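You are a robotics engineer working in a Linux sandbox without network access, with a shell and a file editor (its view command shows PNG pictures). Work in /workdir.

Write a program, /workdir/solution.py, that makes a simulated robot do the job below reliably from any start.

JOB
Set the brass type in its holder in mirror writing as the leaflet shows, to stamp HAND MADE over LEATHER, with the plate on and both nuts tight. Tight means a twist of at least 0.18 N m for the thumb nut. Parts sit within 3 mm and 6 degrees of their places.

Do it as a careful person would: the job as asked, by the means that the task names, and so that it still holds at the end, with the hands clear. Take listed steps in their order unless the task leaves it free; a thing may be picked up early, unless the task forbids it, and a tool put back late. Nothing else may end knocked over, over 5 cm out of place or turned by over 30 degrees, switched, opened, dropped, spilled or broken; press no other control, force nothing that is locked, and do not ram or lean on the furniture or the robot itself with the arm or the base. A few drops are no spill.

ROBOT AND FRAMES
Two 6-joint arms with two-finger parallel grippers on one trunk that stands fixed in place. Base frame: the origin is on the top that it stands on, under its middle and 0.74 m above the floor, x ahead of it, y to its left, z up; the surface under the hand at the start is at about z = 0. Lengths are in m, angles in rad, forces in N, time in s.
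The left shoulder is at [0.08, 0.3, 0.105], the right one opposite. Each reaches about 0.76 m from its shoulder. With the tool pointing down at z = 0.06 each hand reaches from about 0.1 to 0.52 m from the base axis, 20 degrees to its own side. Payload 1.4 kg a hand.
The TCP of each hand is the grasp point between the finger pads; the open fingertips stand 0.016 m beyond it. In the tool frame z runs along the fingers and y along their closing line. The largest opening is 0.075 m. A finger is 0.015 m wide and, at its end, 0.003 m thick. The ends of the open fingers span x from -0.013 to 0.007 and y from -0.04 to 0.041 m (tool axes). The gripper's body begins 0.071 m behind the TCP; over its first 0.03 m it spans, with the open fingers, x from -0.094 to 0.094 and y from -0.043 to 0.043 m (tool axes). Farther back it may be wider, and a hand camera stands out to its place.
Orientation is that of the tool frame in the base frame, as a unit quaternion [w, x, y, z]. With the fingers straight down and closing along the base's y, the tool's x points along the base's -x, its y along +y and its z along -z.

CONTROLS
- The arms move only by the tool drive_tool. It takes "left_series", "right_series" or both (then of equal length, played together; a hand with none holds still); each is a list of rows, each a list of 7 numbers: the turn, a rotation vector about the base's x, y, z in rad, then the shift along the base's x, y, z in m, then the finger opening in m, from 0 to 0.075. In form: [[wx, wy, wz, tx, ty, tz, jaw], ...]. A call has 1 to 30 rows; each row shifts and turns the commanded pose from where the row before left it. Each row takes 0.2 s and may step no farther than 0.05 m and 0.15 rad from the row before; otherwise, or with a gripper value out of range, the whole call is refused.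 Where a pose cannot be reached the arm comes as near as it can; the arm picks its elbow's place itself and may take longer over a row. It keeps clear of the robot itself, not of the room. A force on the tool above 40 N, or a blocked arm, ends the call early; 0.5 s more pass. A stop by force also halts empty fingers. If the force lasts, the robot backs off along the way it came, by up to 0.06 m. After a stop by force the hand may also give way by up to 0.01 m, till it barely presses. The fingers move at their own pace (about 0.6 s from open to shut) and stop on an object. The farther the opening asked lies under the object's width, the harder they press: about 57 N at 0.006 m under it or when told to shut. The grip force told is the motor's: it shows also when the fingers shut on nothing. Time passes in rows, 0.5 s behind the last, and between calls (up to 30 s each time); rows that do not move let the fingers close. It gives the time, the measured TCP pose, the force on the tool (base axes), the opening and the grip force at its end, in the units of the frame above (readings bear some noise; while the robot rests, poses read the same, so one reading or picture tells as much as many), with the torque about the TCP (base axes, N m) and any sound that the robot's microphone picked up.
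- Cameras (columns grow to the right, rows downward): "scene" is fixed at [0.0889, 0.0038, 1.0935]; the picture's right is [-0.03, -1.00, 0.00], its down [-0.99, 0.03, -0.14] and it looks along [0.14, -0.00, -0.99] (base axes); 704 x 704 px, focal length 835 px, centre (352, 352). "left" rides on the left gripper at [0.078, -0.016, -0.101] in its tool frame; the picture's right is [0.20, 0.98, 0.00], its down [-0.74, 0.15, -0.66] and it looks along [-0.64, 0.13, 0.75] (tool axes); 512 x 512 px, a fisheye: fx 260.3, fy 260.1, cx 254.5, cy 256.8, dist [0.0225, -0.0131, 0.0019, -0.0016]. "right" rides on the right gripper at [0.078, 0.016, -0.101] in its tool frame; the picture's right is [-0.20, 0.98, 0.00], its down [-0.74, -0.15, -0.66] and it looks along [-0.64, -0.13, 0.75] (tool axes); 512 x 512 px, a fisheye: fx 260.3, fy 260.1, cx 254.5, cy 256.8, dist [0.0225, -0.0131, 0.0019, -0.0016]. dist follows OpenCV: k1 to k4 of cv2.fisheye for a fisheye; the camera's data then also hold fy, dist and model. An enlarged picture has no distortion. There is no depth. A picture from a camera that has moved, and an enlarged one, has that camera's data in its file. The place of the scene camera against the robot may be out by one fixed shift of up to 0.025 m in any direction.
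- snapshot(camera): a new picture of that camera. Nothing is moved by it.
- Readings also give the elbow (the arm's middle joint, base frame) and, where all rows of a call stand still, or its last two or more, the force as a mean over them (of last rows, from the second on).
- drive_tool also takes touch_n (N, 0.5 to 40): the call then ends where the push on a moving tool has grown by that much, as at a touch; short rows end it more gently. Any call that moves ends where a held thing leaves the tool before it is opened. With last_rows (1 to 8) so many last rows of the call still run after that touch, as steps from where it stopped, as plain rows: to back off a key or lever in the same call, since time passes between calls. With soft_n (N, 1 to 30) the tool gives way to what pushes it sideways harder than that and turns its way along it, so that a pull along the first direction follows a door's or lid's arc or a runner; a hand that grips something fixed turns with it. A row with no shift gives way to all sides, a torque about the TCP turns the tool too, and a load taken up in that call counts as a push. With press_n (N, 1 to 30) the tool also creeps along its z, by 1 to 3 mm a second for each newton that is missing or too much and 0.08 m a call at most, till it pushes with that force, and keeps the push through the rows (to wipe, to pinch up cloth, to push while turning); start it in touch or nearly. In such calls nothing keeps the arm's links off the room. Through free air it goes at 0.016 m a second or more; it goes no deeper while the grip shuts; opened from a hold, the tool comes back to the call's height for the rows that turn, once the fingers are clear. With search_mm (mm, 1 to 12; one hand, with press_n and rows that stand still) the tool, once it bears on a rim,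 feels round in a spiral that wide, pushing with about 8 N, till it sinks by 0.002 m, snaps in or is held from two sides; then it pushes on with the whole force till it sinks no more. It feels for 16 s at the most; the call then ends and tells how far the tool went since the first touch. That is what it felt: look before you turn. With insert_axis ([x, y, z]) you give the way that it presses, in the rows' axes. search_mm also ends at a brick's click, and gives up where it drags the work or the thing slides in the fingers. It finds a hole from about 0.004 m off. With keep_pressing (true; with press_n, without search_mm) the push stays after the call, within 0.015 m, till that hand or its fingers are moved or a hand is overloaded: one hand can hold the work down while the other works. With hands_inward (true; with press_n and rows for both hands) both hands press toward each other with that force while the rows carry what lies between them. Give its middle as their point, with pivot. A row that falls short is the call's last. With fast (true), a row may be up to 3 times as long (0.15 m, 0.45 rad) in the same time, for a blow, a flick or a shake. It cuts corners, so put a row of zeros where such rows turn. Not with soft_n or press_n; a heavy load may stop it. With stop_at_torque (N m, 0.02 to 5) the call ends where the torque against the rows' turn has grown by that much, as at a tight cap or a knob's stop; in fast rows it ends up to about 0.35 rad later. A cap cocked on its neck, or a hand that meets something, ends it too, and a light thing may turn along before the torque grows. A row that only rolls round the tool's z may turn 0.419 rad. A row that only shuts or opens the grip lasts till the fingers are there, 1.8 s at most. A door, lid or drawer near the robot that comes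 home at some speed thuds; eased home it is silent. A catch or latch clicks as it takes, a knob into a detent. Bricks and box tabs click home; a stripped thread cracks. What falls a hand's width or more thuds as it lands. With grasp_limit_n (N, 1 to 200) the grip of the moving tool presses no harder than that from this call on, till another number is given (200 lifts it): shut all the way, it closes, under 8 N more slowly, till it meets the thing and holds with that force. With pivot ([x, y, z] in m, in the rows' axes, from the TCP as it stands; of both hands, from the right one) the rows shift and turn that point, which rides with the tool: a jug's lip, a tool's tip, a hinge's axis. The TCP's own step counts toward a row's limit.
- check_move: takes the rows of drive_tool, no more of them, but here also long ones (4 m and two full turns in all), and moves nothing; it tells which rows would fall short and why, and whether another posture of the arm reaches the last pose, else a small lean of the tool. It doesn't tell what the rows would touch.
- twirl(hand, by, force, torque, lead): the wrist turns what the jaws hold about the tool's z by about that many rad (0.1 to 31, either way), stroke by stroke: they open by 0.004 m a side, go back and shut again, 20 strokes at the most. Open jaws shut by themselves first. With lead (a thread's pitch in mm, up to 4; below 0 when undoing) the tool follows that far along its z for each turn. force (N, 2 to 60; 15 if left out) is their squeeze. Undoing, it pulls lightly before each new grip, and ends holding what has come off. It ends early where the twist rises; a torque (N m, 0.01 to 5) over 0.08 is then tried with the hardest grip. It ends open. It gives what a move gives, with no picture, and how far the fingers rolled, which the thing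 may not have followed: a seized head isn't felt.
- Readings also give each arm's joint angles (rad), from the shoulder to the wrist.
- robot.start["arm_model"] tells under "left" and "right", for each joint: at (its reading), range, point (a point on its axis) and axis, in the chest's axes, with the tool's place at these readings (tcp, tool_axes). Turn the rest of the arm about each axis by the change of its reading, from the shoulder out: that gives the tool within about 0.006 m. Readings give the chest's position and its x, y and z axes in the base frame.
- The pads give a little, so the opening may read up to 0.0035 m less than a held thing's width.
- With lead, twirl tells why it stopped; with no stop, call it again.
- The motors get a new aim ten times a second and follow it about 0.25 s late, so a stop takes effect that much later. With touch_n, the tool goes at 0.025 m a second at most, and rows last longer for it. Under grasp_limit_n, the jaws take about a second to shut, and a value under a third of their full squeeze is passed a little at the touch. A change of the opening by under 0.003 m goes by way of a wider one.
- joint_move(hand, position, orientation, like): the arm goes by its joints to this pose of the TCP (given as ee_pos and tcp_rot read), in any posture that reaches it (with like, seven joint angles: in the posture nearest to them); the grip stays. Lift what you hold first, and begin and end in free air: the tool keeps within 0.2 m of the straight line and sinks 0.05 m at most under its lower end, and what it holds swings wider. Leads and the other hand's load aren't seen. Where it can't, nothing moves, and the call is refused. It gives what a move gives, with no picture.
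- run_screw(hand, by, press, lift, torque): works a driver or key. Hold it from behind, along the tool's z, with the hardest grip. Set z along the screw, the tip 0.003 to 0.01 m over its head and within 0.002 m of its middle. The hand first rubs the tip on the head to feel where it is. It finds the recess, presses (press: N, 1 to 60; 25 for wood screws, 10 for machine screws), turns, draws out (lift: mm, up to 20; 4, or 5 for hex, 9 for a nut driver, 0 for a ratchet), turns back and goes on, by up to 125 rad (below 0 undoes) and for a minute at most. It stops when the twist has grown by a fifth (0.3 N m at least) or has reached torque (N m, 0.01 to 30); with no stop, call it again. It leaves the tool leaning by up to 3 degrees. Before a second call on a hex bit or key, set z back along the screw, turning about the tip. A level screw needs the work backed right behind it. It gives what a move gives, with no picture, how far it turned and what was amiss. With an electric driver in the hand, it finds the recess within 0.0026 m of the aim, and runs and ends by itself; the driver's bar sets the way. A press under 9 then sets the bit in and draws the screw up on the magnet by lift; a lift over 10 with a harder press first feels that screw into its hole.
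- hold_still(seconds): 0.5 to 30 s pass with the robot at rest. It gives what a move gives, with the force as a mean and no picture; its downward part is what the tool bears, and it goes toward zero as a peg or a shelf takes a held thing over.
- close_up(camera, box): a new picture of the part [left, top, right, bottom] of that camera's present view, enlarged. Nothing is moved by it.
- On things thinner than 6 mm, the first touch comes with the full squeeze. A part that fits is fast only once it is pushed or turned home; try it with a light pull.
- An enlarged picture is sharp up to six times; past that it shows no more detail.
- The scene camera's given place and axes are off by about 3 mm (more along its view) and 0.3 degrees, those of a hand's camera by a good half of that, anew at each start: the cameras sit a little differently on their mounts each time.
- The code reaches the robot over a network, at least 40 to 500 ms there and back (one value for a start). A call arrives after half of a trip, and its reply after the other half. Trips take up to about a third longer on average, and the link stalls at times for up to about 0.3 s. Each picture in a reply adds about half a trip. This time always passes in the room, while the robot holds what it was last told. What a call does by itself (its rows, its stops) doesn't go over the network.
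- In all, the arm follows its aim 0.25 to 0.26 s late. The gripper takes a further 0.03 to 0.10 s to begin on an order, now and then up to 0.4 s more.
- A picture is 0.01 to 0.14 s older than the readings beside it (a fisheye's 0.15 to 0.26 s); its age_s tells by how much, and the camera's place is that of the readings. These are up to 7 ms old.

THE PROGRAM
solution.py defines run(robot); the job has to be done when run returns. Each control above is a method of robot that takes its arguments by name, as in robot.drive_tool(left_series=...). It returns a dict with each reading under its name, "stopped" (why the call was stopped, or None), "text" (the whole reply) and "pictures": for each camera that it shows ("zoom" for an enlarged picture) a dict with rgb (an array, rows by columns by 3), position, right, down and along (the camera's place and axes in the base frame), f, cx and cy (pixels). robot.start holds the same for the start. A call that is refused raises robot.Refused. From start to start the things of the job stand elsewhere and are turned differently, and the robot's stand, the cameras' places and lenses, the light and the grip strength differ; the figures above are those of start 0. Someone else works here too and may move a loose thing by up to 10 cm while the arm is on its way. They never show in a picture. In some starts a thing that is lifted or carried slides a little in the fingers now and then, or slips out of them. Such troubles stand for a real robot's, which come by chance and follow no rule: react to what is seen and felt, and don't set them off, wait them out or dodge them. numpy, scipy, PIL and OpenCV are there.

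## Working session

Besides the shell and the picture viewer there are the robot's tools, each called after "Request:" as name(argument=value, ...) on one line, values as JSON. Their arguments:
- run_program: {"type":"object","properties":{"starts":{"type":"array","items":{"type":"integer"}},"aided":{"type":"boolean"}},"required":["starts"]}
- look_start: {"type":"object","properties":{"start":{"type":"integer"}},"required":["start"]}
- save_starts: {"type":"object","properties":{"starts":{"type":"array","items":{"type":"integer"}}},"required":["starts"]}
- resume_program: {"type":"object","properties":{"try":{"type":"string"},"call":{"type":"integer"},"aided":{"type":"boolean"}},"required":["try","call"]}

Start 0 reads:
time_s: 0.0
left_ee_pos: [0.3972, 0.2972, 0.1135]
left_tcp_rot: [-0.011, 0.0, 1.0, -0.002]
left_contact_force: [0.3, 0.6, 0.1]
left_torque: [0.05, 0.02, 0.01]
left_grip_width: 0.0749
left_finger_force: 0.0
left_joint angles: [0.005, 0.449, 0.0, 1.323, 1.391, 1.567, 0.007]
left_elbow: [0.1942, 0.2991, 0.343]
right_ee_pos: [0.3981, -0.297, 0.1202]
right_tcp_rot: [-0.014, 0.0, 1.0, 0.002]
right_contact_force: [0.1, -0.5, -0.3]
right_torque: [0.01, 0.03, 0.02]
right_grip_width: 0.0749
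right_finger_force: 0.1
right_joint angles: [0.007, 0.459, 0.0, 1.281, 1.428, 1.567, 0.005]
right_elbow: [0.1969, -0.2992, 0.3419]
chest position: [0.0, -0.0001, 0.1049]
chest axes: [[1.0, 0.0, 0.0], [0.0, 1.0, 0.0], [0.0, 0.0, 1.0]]
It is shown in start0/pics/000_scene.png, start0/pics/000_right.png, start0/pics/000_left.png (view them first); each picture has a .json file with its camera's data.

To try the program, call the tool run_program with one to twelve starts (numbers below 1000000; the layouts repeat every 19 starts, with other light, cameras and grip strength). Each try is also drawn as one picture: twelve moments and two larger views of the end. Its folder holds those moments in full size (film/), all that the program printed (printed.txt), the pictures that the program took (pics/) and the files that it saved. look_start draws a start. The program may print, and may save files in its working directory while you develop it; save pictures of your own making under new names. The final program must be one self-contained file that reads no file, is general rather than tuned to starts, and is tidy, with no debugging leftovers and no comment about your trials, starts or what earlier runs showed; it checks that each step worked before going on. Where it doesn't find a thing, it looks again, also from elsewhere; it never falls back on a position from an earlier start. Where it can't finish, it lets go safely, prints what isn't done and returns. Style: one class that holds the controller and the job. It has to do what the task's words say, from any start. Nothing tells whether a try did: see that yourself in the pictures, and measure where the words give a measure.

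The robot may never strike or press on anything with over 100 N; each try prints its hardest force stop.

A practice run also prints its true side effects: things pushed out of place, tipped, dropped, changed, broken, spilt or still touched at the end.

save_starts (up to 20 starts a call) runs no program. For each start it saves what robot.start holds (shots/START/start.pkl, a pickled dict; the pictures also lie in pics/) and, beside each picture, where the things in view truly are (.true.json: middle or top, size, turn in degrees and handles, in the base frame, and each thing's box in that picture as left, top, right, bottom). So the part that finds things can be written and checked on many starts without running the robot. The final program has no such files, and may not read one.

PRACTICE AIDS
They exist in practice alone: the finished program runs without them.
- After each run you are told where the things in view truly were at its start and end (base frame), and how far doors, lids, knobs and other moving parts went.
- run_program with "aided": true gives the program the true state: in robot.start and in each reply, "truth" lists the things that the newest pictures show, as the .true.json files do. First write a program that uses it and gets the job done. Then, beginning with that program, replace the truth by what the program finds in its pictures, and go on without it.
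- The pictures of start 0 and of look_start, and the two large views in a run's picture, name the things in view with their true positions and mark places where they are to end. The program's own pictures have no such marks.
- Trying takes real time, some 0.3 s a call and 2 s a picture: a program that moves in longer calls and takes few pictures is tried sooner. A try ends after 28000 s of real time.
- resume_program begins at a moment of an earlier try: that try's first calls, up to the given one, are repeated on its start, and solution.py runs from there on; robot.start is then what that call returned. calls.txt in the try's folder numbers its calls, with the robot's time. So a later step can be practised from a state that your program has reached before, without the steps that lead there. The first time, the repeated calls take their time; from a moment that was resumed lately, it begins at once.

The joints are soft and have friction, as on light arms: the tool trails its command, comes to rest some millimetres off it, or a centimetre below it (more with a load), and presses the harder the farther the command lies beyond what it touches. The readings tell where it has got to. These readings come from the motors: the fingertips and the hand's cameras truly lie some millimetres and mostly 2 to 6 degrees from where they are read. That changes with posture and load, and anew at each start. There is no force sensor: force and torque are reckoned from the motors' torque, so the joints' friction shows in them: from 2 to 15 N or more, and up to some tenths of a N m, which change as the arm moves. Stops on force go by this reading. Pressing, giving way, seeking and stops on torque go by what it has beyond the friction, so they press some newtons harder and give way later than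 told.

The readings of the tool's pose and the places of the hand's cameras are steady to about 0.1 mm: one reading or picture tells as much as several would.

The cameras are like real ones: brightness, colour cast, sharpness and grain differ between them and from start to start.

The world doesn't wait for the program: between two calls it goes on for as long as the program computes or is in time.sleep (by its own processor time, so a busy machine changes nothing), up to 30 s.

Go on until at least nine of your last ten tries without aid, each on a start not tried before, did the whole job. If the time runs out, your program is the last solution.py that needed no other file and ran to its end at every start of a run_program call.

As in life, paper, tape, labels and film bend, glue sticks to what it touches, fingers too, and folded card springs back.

```bash
cd /workdir; ls -laR . | head -50; cat start0/pics/*.json; nproc; free -g; python3 -V
```

```text
.:
total 16
drwxr-xr-x  4 agent agent 4096 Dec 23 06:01 .
drwxr-xr-x 22 root  root  4096 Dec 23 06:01 ..
drwxr-xr-x  2 agent agent 4096 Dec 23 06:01 pics
drwxr-xr-x  3 agent agent 4096 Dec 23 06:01 start0

./pics:
total 8
drwxr-xr-x 2 agent agent 4096 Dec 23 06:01 .
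drwxr-xr-x 4 agent agent 4096 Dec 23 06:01 ..

./start0:
total 12
drwxr-xr-x 3 agent agent 4096 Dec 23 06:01 .
drwxr-xr-x 4 agent agent 4096 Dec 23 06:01 ..
drwxr-xr-x 2 agent agent 4096 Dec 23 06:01 pics

./start0/pics:
total 1384
drwxr-xr-x 2 agent agent   4096 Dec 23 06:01 .
drwxr-xr-x 3 agent agent   4096 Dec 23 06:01 ..
-rw-r--r-- 1 agent agent    275 Jan  1  1970 000_left.json
-rw-r--r-- 1 agent agent 378480 Jan  1  1970 000_left.png
-rw-r--r-- 1 agent agent    276 Jan  1  1970 000_right.json
-rw-r--r-- 1 agent agent 362452 Jan  1  1970 000_right.png
-rw-r--r-- 1 agent agent    199 Jan  1  1970 000_scene.json
-rw-r--r-- 1 agent agent 649511 Jan  1  1970 000_scene.png
{"position": [0.3217, 0.2814, 0.2161], "right": [-0.2019, 0.9794, 0.0021], "down": [0.7521, 0.1537, 0.6409], "along": [0.6274, 0.1309, -0.7677], "f": 260.3, "cx": 254.5, "cy": 256.8, "fy": 260.1, "dist": [0.0225, -0.0131, 0.0019, -0.0016], "model": "fisheye", "age_s": 0.224}{"position": [0.323, -0.2808, 0.2236], "right": [0.2042, 0.9789, -0.0011], "down": [0.7554, -0.1569, 0.6363], "along": [0.6227, -0.1307, -0.7714], "f": 260.3, "cx": 254.5, "cy": 256.8, "fy": 260.1, "dist": [0.0225, -0.0131, 0.0019, -0.0016], "model": "fisheye", "age_s": 0.18}{"position": [0.0889, 0.0038, 1.0935], "right": [-0.0321, -0.9995, 0.0], "down": [-0.9893, 0.0317, -0.1426], "along": [0.1425, -0.0046, -0.9898], "f": 834.6, "cx": 352.0, "cy": 352.0, "age_s": 0.054}2
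               total        used        free      shared  buff/cache   available
Mem:               3           0           3           0           0           3
Swap:              0           0           0
Python 3.13.15
```

View /workdir/start0/pics/000_scene.png

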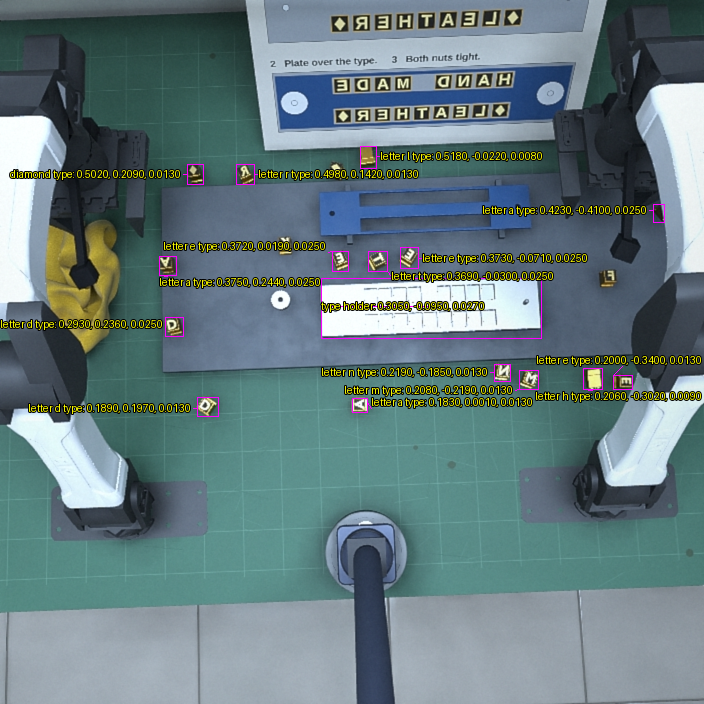

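View /workdir/start0/pics/000_right.png

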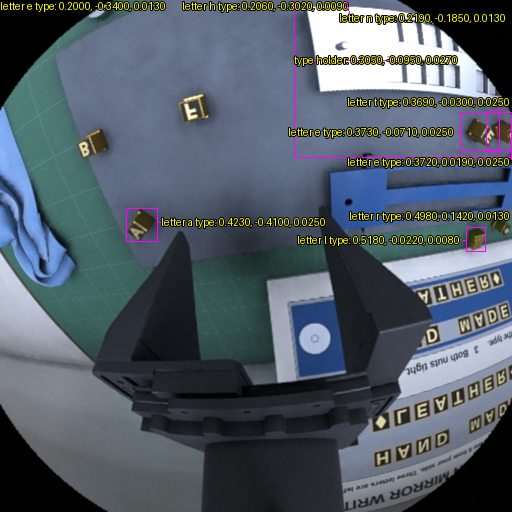

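View /workdir/start0/pics/000_left.png

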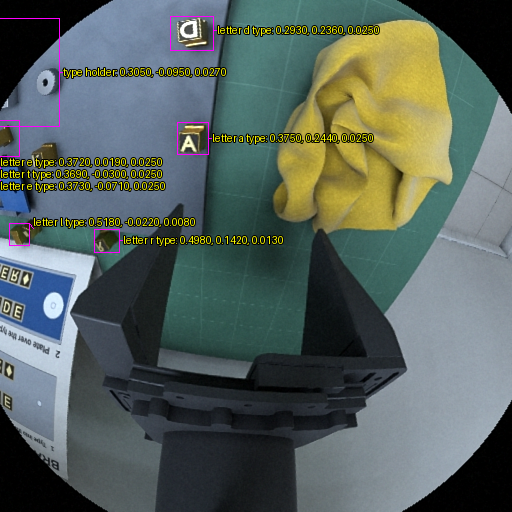

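Request:
save_starts(starts=[0,1,2,3,4,5,6,7,8,9,10,11,12,13,14,15,16,17,18])

```text
shots/0: start.pkl, pics/000_scene.true.json, pics/000_right.true.json, pics/000_left.true.json
shots/1: start.pkl, pics/000_scene.true.json, pics/000_right.true.json, pics/000_left.true.json
shots/2: start.pkl, pics/000_scene.true.json, pics/000_right.true.json, pics/000_left.true.json
shots/3: start.pkl, pics/000_scene.true.json, pics/000_right.true.json, pics/000_left.true.json
shots/4: start.pkl, pics/000_scene.true.json, pics/000_right.true.json, pics/000_left.true.json
shots/5: start.pkl, pics/000_scene.true.json, pics/000_right.true.json, pics/000_left.true.json
shots/6: start.pkl, pics/000_scene.true.json, pics/000_right.true.json, pics/000_left.true.json
shots/7: start.pkl, pics/000_scene.true.json, pics/000_right.true.json, pics/000_left.true.json
shots/8: start.pkl, pics/000_scene.true.json, pics/000_right.true.json, pics/000_left.true.json
shots/9: start.pkl, pics/000_scene.true.json, pics/000_right.true.json, pics/000_left.true.json
shots/10: start.pkl, pics/000_scene.true.json, pics/000_right.true.json, pics/000_left.true.json
shots/11: start.pkl, pics/000_scene.true.json, pics/000_right.true.json, pics/000_left.true.json
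shots/12: start.pkl, pics/000_scene.true.json, pics/000_right.true.json, pics/000_left.true.json
shots/13: start.pkl, pics/000_scene.true.json, pics/000_right.true.json, pics/000_left.true.json
shots/14: start.pkl, pics/000_scene.true.json, pics/000_right.true.json, pics/000_left.true.json
shots/15: start.pkl, pics/000_scene.true.json, pics/000_right.true.json, pics/000_left.true.json
shots/16: start.pkl, pics/000_scene.true.json, pics/000_right.true.json, pics/000_left.true.json
shots/17: start.pkl, pics/000_scene.true.json, pics/000_right.true.json, pics/000_left.true.json
shots/18: start.pkl, pics/000_scene.true.json, pics/000_right.true.json, pics/000_left.true.json
```

```bash
cd /workdir; ls -R shots | head -40; cat shots/0/pics/*scene*.true.json; pip list 2>/dev/null
```

```text
shots:
0
1
10
11
12
13
14
15
16
17
18
2
3
4
5
6
7
8
9

shots/0:
pics
start.pkl

shots/0/pics:
000_left.json
000_left.png
000_left.true.json
000_right.json
000_right.png
000_right.true.json
000_scene.json
000_scene.png
000_scene.true.json

shots/1:
pics
start.pkl

{"time_s": 0.0, "things": [{"name": "type holder", "centre": [0.305, -0.095, 0.027], "size": [0.28, 0.066, 0.03], "yaw": -90.0, "tilt": 0, "foot_top_z": [0.012, 0.042], "box": [321, 278, 541, 338]}, {"name": "letter h type", "centre": [0.206, -0.302, 0.009], "size": [0.016, 0.02, 0.025], "yaw": -84.0, "tilt": 97, "foot_top_z": [-0.002, 0.021], "box": [583, 368, 602, 389]}, {"name": "letter a type", "centre": [0.423, -0.41, 0.025], "size": [0.016, 0.02, 0.025], "yaw": 125.0, "tilt": 0, "foot_top_z": [0.012, 0.037], "box": [653, 204, 664, 222]}, {"name": "letter n type", "centre": [0.219, -0.185, 0.013], "size": [0.016, 0.02, 0.025], "yaw": -98.0, "tilt": 0, "foot_top_z": [0.0, 0.025], "box": [494, 364, 510, 381]}, {"name": "letter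 d type", "centre": [0.189, 0.197, 0.013], "size": [0.016, 0.02, 0.025], "yaw": 55.0, "tilt": 0, "foot_top_z": [0.0, 0.025], "box": [197, 397, 218, 416]}, {"name": "letter m type", "centre": [0.208, -0.219, 0.013], "size": [0.016, 0.02, 0.025], "yaw": -113.0, "tilt": 0, "foot_top_z": [0.0, 0.025], "box": [519, 370, 538, 389]}, {"name": "letter a type", "centre": [0.375, 0.244, 0.025], "size": [0.016, 0.02, 0.025], "yaw": 95.0, "tilt": 0, "foot_top_z": [0.012, 0.037], "box": [159, 256, 176, 275]}, {"name": "letter d type", "centre": [0.293, 0.236, 0.025], "size": [0.016, 0.02, 0.025], "yaw": 101.0, "tilt": 0, "foot_top_z": [0.012, 0.037], "box": [165, 317, 183, 336]}, {"name": "letter e type", "centre": [0.372, 0.019, 0.025], "size": [0.016, 0.02, 0.025], "yaw": -70.0, "tilt": 0, "foot_top_z": [0.012, 0.037], "box": [332, 251, 348, 271]}, {"name": "diamond type", "centre": [0.502, 0.209, 0.013], "size": [0.016, 0.02, 0.025], "yaw": 98.0, "tilt": 0, "foot_top_z": [0.0, 0.025], "box": [187, 164, 203, 184]}, {"name": "letter l type", "centre": [0.518, -0.022, 0.008], "size": [0.016, 0.02, 0.025], "yaw": -137.0, "tilt": 90, "foot_top_z": [0.0, 0.016], "box": [360, 146, 376, 168]}, {"name": "letter e type", "centre": [0.2, -0.34, 0.013], "size": [0.016, 0.02, 0.025], "yaw": -3.0, "tilt": 0, "foot_top_z": [0.0, 0.025], "box": [613, 375, 632, 389]}, {"name": "letter a type", "centre": [0.183, 0.001, 0.013], "size": [0.016, 0.02, 0.025], "yaw": -1.0, "tilt": 0, "foot_top_z": [0.0, 0.025], "box": [352, 398, 367, 412]}, {"name": "letter t type", "centre": [0.369, -0.03, 0.025], "size": [0.016, 0.02, 0.025], "yaw": -155.0, "tilt": 0, "foot_top_z": [0.012, 0.037], "box": [368, 251, 387, 271]}, {"name": "letter e type", "centre": [0.373, -0.071, 0.025], "size": [0.016, 0.02, 0.025], "yaw":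 -125.0, "tilt": 0, "foot_top_z": [0.012, 0.037], "box": [400, 247, 418, 268]}, {"name": "letter r type", "centre": [0.498, 0.142, 0.013], "size": [0.016, 0.02, 0.025], "yaw": -67.0, "tilt": 0, "foot_top_z": [0.0, 0.025], "box": [236, 164, 254, 184]}]}
```

```bash
cd /workdir; python3 -c "
import json,glob
for s in range(19):
    T={}
    print('=== start',s)
    for c in ['scene','left','right']:
        for t in json.load(open(f'shots/{s}/pics/000_{c}.true.json'))['things']:
            T[(t['name'],tuple(t['centre']))]=t
    for k,t in T.items():
        print('  ',t['name'],t['centre'],t['size'] if 'letter' not in t['name'] else '',t.get('yaw'),t.get('tilt'),t.get('foot_top_z'), {a:b for a,b in t.items() if a not in ('name','centre','size','yaw','tilt','foot_top_z','box')})
" > truth_all.txt; head -120 truth_all.txt
```

```text
=== start 0
   type holder [0.305, -0.095, 0.027] [0.28, 0.066, 0.03] -90.0 0 [0.012, 0.042] {}
   letter h type [0.206, -0.302, 0.009]  -84.0 97 [-0.002, 0.021] {}
   letter a type [0.423, -0.41, 0.025]  125.0 0 [0.012, 0.037] {}
   letter n type [0.219, -0.185, 0.013]  -98.0 0 [0.0, 0.025] {}
   letter d type [0.189, 0.197, 0.013]  55.0 0 [0.0, 0.025] {}
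   letter m type [0.208, -0.219, 0.013]  -113.0 0 [0.0, 0.025] {}
   letter a type [0.375, 0.244, 0.025]  95.0 0 [0.012, 0.037] {}
   letter d type [0.293, 0.236, 0.025]  101.0 0 [0.012, 0.037] {}
   letter e type [0.372, 0.019, 0.025]  -70.0 0 [0.012, 0.037] {}
   diamond type [0.502, 0.209, 0.013] [0.016, 0.02, 0.025] 98.0 0 [0.0, 0.025] {}
   letter l type [0.518, -0.022, 0.008]  -137.0 90 [0.0, 0.016] {}
   letter e type [0.2, -0.34, 0.013]  -3.0 0 [0.0, 0.025] {}
   letter a type [0.183, 0.001, 0.013]  -1.0 0 [0.0, 0.025] {}
   letter t type [0.369, -0.03, 0.025]  -155.0 0 [0.012, 0.037] {}
   letter e type [0.373, -0.071, 0.025]  -125.0 0 [0.012, 0.037] {}
   letter r type [0.498, 0.142, 0.013]  -67.0 0 [0.0, 0.025] {}
=== start 1
   type holder [0.255, 0.055, 0.027] [0.28, 0.066, 0.03] -90.0 0 [0.012, 0.042] {}
   letter h type [0.356, -0.11, 0.025]  149.0 0 [0.012, 0.037] {}
   letter a type [0.355, -0.277, 0.025]  28.0 0 [0.012, 0.037] {}
   letter n type [0.47, 0.367, 0.008]  13.0 90 [0.0, 0.016] {}
   letter d type [0.262, 0.229, 0.025]  63.0 0 [0.012, 0.037] {}
   letter m type [0.313, 0.441, 0.013]  59.0 0 [0.0, 0.025] {}
   letter a type [0.39, 0.308, 0.025]  -96.0 0 [0.012, 0.037] {}
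   letter d type [0.378, 0.439, 0.009]  38.0 97 [-0.002, 0.021] {}
   letter e type [0.152, 0.095, 0.009]  75.0 97 [-0.002, 0.021] {}
   diamond type [0.456, 0.184, 0.013] [0.016, 0.02, 0.025] -78.0 0 [0.0, 0.025] {}
   letter l type [0.447, -0.098, 0.013]  -153.0 0 [0.0, 0.025] {}
   letter e type [0.16, 0.007, 0.008]  -162.0 90 [0.0, 0.016] {}
   letter a type [0.221, -0.189, 0.025]  -168.0 0 [0.012, 0.037] {}
   letter t type [0.212, -0.222, 0.025]  -99.0 0 [0.012, 0.037] {}
   letter h type [0.159, -0.051, 0.008]  145.0 90 [0.0, 0.016] {}
   letter e type [0.463, -0.24, 0.013]  -153.0 0 [0.0, 0.025] {}
=== start 2
   type holder [0.305, 0.005, 0.027] [0.28, 0.066, 0.03] -90.0 0 [0.012, 0.042] {}
   letter h type [0.262, -0.278, 0.025]  162.0 0 [0.012, 0.037] {}
   letter a type [0.242, -0.068, 0.025]  -29.0 0 [0.012, 0.037] {}
   letter n type [0.51, 0.067, 0.009]  114.0 97 [-0.002, 0.021] {}
   letter d type [0.446, 0.263, 0.025]  -12.0 0 [0.012, 0.037] {}
   letter m type [0.42, 0.374, 0.013]  -166.0 0 [0.0, 0.025] {}
   letter a type [0.223, 0.221, 0.009]  -158.0 97 [-0.002, 0.021] {}
   letter d type [0.523, 0.304, 0.008]  -165.0 90 [0.0, 0.016] {}
   letter e type [0.185, 0.15, 0.013]  -175.0 0 [0.0, 0.025] {}
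   diamond type [0.214, 0.331, 0.013] [0.016, 0.02, 0.025] -107.0 0 [0.0, 0.025] {}
   letter l type [0.447, -0.196, 0.025]  131.0 0 [0.012, 0.037] {}
   letter e type [0.215, -0.195, 0.013]  -19.0 0 [0.0, 0.025] {}
   letter a type [0.204, -0.238, 0.013]  -177.0 0 [0.0, 0.025] {}
   letter t type [0.506, -0.228, 0.013]  -109.0 0 [0.0, 0.025] {}
   letter h type [0.345, -0.369, 0.013]  36.0 0 [0.0, 0.025] {}
   letter e type [0.187, -0.125, 0.013]  77.0 0 [0.0, 0.025] {}
=== start 3
   type holder [0.205, -0.145, 0.027] [0.28, 0.066, 0.03] -90.0 0 [0.012, 0.042] {}
   letter h type [0.272, -0.239, 0.025]  10.0 0 [0.012, 0.037] {}
   letter a type [0.138, -0.297, 0.025]  87.0 0 [0.012, 0.037] {}
   letter n type [0.08, 0.082, 0.013]  -131.0 0 [0.0, 0.025] {}
   letter d type [0.402, -0.022, 0.013]  -45.0 0 [0.0, 0.025] {}
   letter m type [0.331, 0.14, 0.025]  -67.0 0 [0.012, 0.037] {}
   letter a type [0.3, 0.184, 0.025]  18.0 0 [0.012, 0.037] {}
   letter d type [0.115, -0.039, 0.013]  -120.0 0 [0.0, 0.025] {}
   letter e type [0.102, -0.092, 0.009]  -57.0 97 [-0.002, 0.021] {}
   diamond type [0.399, 0.029, 0.013] [0.016, 0.02, 0.025] -10.0 0 [0.0, 0.025] {}
   letter l type [0.415, -0.442, 0.009]  -73.0 97 [-0.002, 0.021] {}
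   letter e type [0.107, -0.468, 0.013]  28.0 0 [0.0, 0.025] {}
   letter a type [0.269, -0.16, 0.025]  -61.0 0 [0.012, 0.037] {}
   letter t type [0.405, -0.355, 0.013]  140.0 0 [0.0, 0.025] {}
   letter h type [0.211, -0.425, 0.025]  -61.0 0 [0.012, 0.037] {}
   letter e type [0.355, -0.447, 0.025]  151.0 0 [0.012, 0.037] {}
=== start 4
   type holder [0.305, -0.095, 0.027] [0.28, 0.066, 0.03] -90.0 0 [0.012, 0.042] {}
   letter h type [0.501, -0.242, 0.013]  164.0 0 [0.0, 0.025] {}
   letter a type [0.386, -0.331, 0.025]  -21.0 0 [0.012, 0.037] {}
   letter n type [0.222, -0.115, 0.013]  -8.0 0 [0.0, 0.025] {}
   letter d type [0.526, 0.099, 0.008]  3.0 90 [0.0, 0.016] {}
   letter m type [0.302, 0.191, 0.025]  50.0 0 [0.012, 0.037] {}
   letter a type [0.246, 0.289, 0.008]  72.0 90 [0.0, 0.016] {}
   letter d type [0.244, 0.196, 0.025]  152.0 0 [0.012, 0.037] {}
   letter e type [0.423, 0.172, 0.025]  -122.0 0 [0.012, 0.037] {}
   diamond type [0.511, -0.025, 0.008] [0.016, 0.02, 0.025] 158.0 90 [0.0, 0.016] {}
   letter l type [0.462, -0.444, 0.025]  30.0 0 [0.012, 0.037] {}
   letter e type [0.244, -0.077, 0.025]  -24.0 0 [0.012, 0.037] {}
   letter a type [0.479, -0.365, 0.025]  163.0 0 [0.012, 0.037] {}
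   letter t type [0.508, -0.145, 0.013]  87.0 0 [0.0, 0.025] {}
   letter h type [0.417, -0.411, 0.025]  -55.0 0 [0.012, 0.037] {}
   letter e type [0.178, -0.302, 0.013]  13.0 0 [0.0, 0.025] {}
=== start 5
   type holder [0.305, -0.045, 0.027] [0.28, 0.066, 0.03] -90.0 0 [0.012, 0.042] {}
   letter h type [0.474, -0.375, 0.025]  83.0 0 [0.012, 0.037] {}
   letter a type [0.206, -0.213, 0.009]  -62.0 97 [-0.002, 0.021] {}
   letter n type [0.419, 0.187, 0.025]  116.0 0 [0.012, 0.037] {}
   letter d type [0.246, 0.028, 0.025]  -59.0 0 [0.012, 0.037] {}
   letter m type [0.504, -0.127, 0.013]  98.0 0 [0.0, 0.025] {}
   letter a type [0.399, 0.285, 0.025]  38.0 0 [0.012, 0.037] {}
   letter d type [0.48, 0.22, 0.025]  -121.0 0 [0.012, 0.037] {}
   letter e type [0.365, -0.126, 0.025]  -86.0 0 [0.012, 0.037] {}
   diamond type [0.188, 0.182, 0.013] [0.016, 0.02, 0.025] 88.0 0 [0.0, 0.025] {}
   letter l type [0.267, -0.261, 0.025]  -53.0 0 [0.012, 0.037] {}
   letter e type [0.439, -0.342, 0.025]  7.0 0 [0.012, 0.037] {}
   letter a type [0.365, 0.083, 0.025]  -145.0 0 [0.012, 0.037] {}
   letter t type [0.497, -0.072, 0.013]  -105.0 0 [0.0, 0.025] {}
   letter h type [0.273, -0.356, 0.025]  -7.0 0 [0.012, 0.037] {}
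   letter e type [0.224, -0.256, 0.013]  10.0 0 [0.0, 0.025] {}
=== start 6
   type holder [0.255, 0.005, 0.027] [0.28, 0.066, 0.03] -90.0 0 [0.012, 0.042] {}
   letter a type [0.475, -0.229, 0.008]  -86.0 90 [0.0, 0.016] {}
   letter n type [0.32, 0.02, 0.025]  36.0 0 [0.012, 0.037] {}
   letter d type [0.324, 0.262, 0.025]  -48.0 0 [0.012, 0.037] {}
   letter m type [0.191, 0.219, 0.025]  -164.0 0 [0.012, 0.037] {}
   letter a type [0.325, 0.338, 0.025]  108.0 0 [0.012, 0.037] {}
   letter d type [0.135, 0.013, 0.013]  -173.0 0 [0.0, 0.025] {}
   letter e type [0.199, -0.052, 0.025]  162.0 0 [0.012, 0.037] {}
   diamond type [0.487, 0.244, 0.013] [0.016, 0.02, 0.025] 107.0 0 [0.0, 0.025] {}
   letter l type [0.318, 0.076, 0.025]  37.0 0 [0.012, 0.037] {}
   letter e type [0.204, -0.228, 0.025]  -95.0 0 [0.012, 0.037] {}
   letter a type [0.4, -0.289, 0.025]  25.0 0 [0.012, 0.037] {}
   letter t type [0.201, -0.27, 0.025]  -50.0 0 [0.012, 0.037] {}
   letter h type [0.454, -0.139, 0.013]  102.0 0 [0.0, 0.025] {}
   letter e type [0.354, -0.227, 0.025]  25.0 0 [0.012, 0.037] {}
   letter r type [0.134, 0.199, 0.013]  116.0 0 [0.0, 0.025] {}
=== start 7
```

```bash
cd /workdir; python3 -c "
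import cv2, numpy as np
ims=[cv2.imread(f'shots/{s}/pics/000_scene.png') for s in range(19)]
for k in range(5):
    g=ims[4*k:4*k+4]
    while len(g)<4: g.append(np.zeros_like(ims[0]))
    cv2.imwrite(f'/tmp/m{k}.png',np.vstack([np.hstack(g[:2]),np.hstack(g[2:])]))
"; grep -E "start|holder" truth_all.txt; grep -vE "letter|holder|start|diamond" truth_all.txt | head; grep -c . truth_all.txt
```

```text
=== start 0
   type holder [0.305, -0.095, 0.027] [0.28, 0.066, 0.03] -90.0 0 [0.012, 0.042] {}
=== start 1
   type holder [0.255, 0.055, 0.027] [0.28, 0.066, 0.03] -90.0 0 [0.012, 0.042] {}
=== start 2
   type holder [0.305, 0.005, 0.027] [0.28, 0.066, 0.03] -90.0 0 [0.012, 0.042] {}
=== start 3
   type holder [0.205, -0.145, 0.027] [0.28, 0.066, 0.03] -90.0 0 [0.012, 0.042] {}
=== start 4
   type holder [0.305, -0.095, 0.027] [0.28, 0.066, 0.03] -90.0 0 [0.012, 0.042] {}
=== start 5
   type holder [0.305, -0.045, 0.027] [0.28, 0.066, 0.03] -90.0 0 [0.012, 0.042] {}
=== start 6
   type holder [0.255, 0.005, 0.027] [0.28, 0.066, 0.03] -90.0 0 [0.012, 0.042] {}
=== start 7
   type holder [0.218, -0.051, 0.025] [0.28, 0.066, 0.03] 71.0 7 [0.0, 0.05] {}
=== start 8
   type holder [0.305, 0.005, 0.027] [0.28, 0.066, 0.03] -90.0 0 [0.012, 0.042] {}
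=== start 9
   type holder [0.305, -0.045, 0.027] [0.28, 0.066, 0.03] -90.0 0 [0.012, 0.042] {}
=== start 10
   type holder [0.305, -0.145, 0.027] [0.28, 0.066, 0.03] -90.0 0 [0.012, 0.042] {}
=== start 11
   type holder [0.255, -0.095, 0.027] [0.28, 0.066, 0.03] -90.0 0 [0.012, 0.042] {}
=== start 12
   type holder [0.33, -0.18, 0.027] [0.28, 0.066, 0.03] 94.0 0 [0.012, 0.042] {}
=== start 13
   type holder [0.189, 0.029, 0.024] [0.28, 0.066, 0.03] -40.0 4 [0.0, 0.047] {}
=== start 14
   type holder [0.205, -0.095, 0.027] [0.28, 0.066, 0.03] -90.0 0 [0.012, 0.042] {}
=== start 15
   type holder [0.141, 0.055, 0.015] [0.28, 0.066, 0.03] 92.0 0 [0.0, 0.03] {}
=== start 16
   type holder [0.305, 0.105, 0.027] [0.28, 0.066, 0.03] -90.0 0 [0.012, 0.042] {}
=== start 17
   type holder [0.305, -0.095, 0.027] [0.28, 0.066, 0.03] -90.0 0 [0.012, 0.042] {}
=== start 18
   type holder [0.305, -0.195, 0.027] [0.28, 0.066, 0.03] -90.0 0 [0.012, 0.042] {}
323
```

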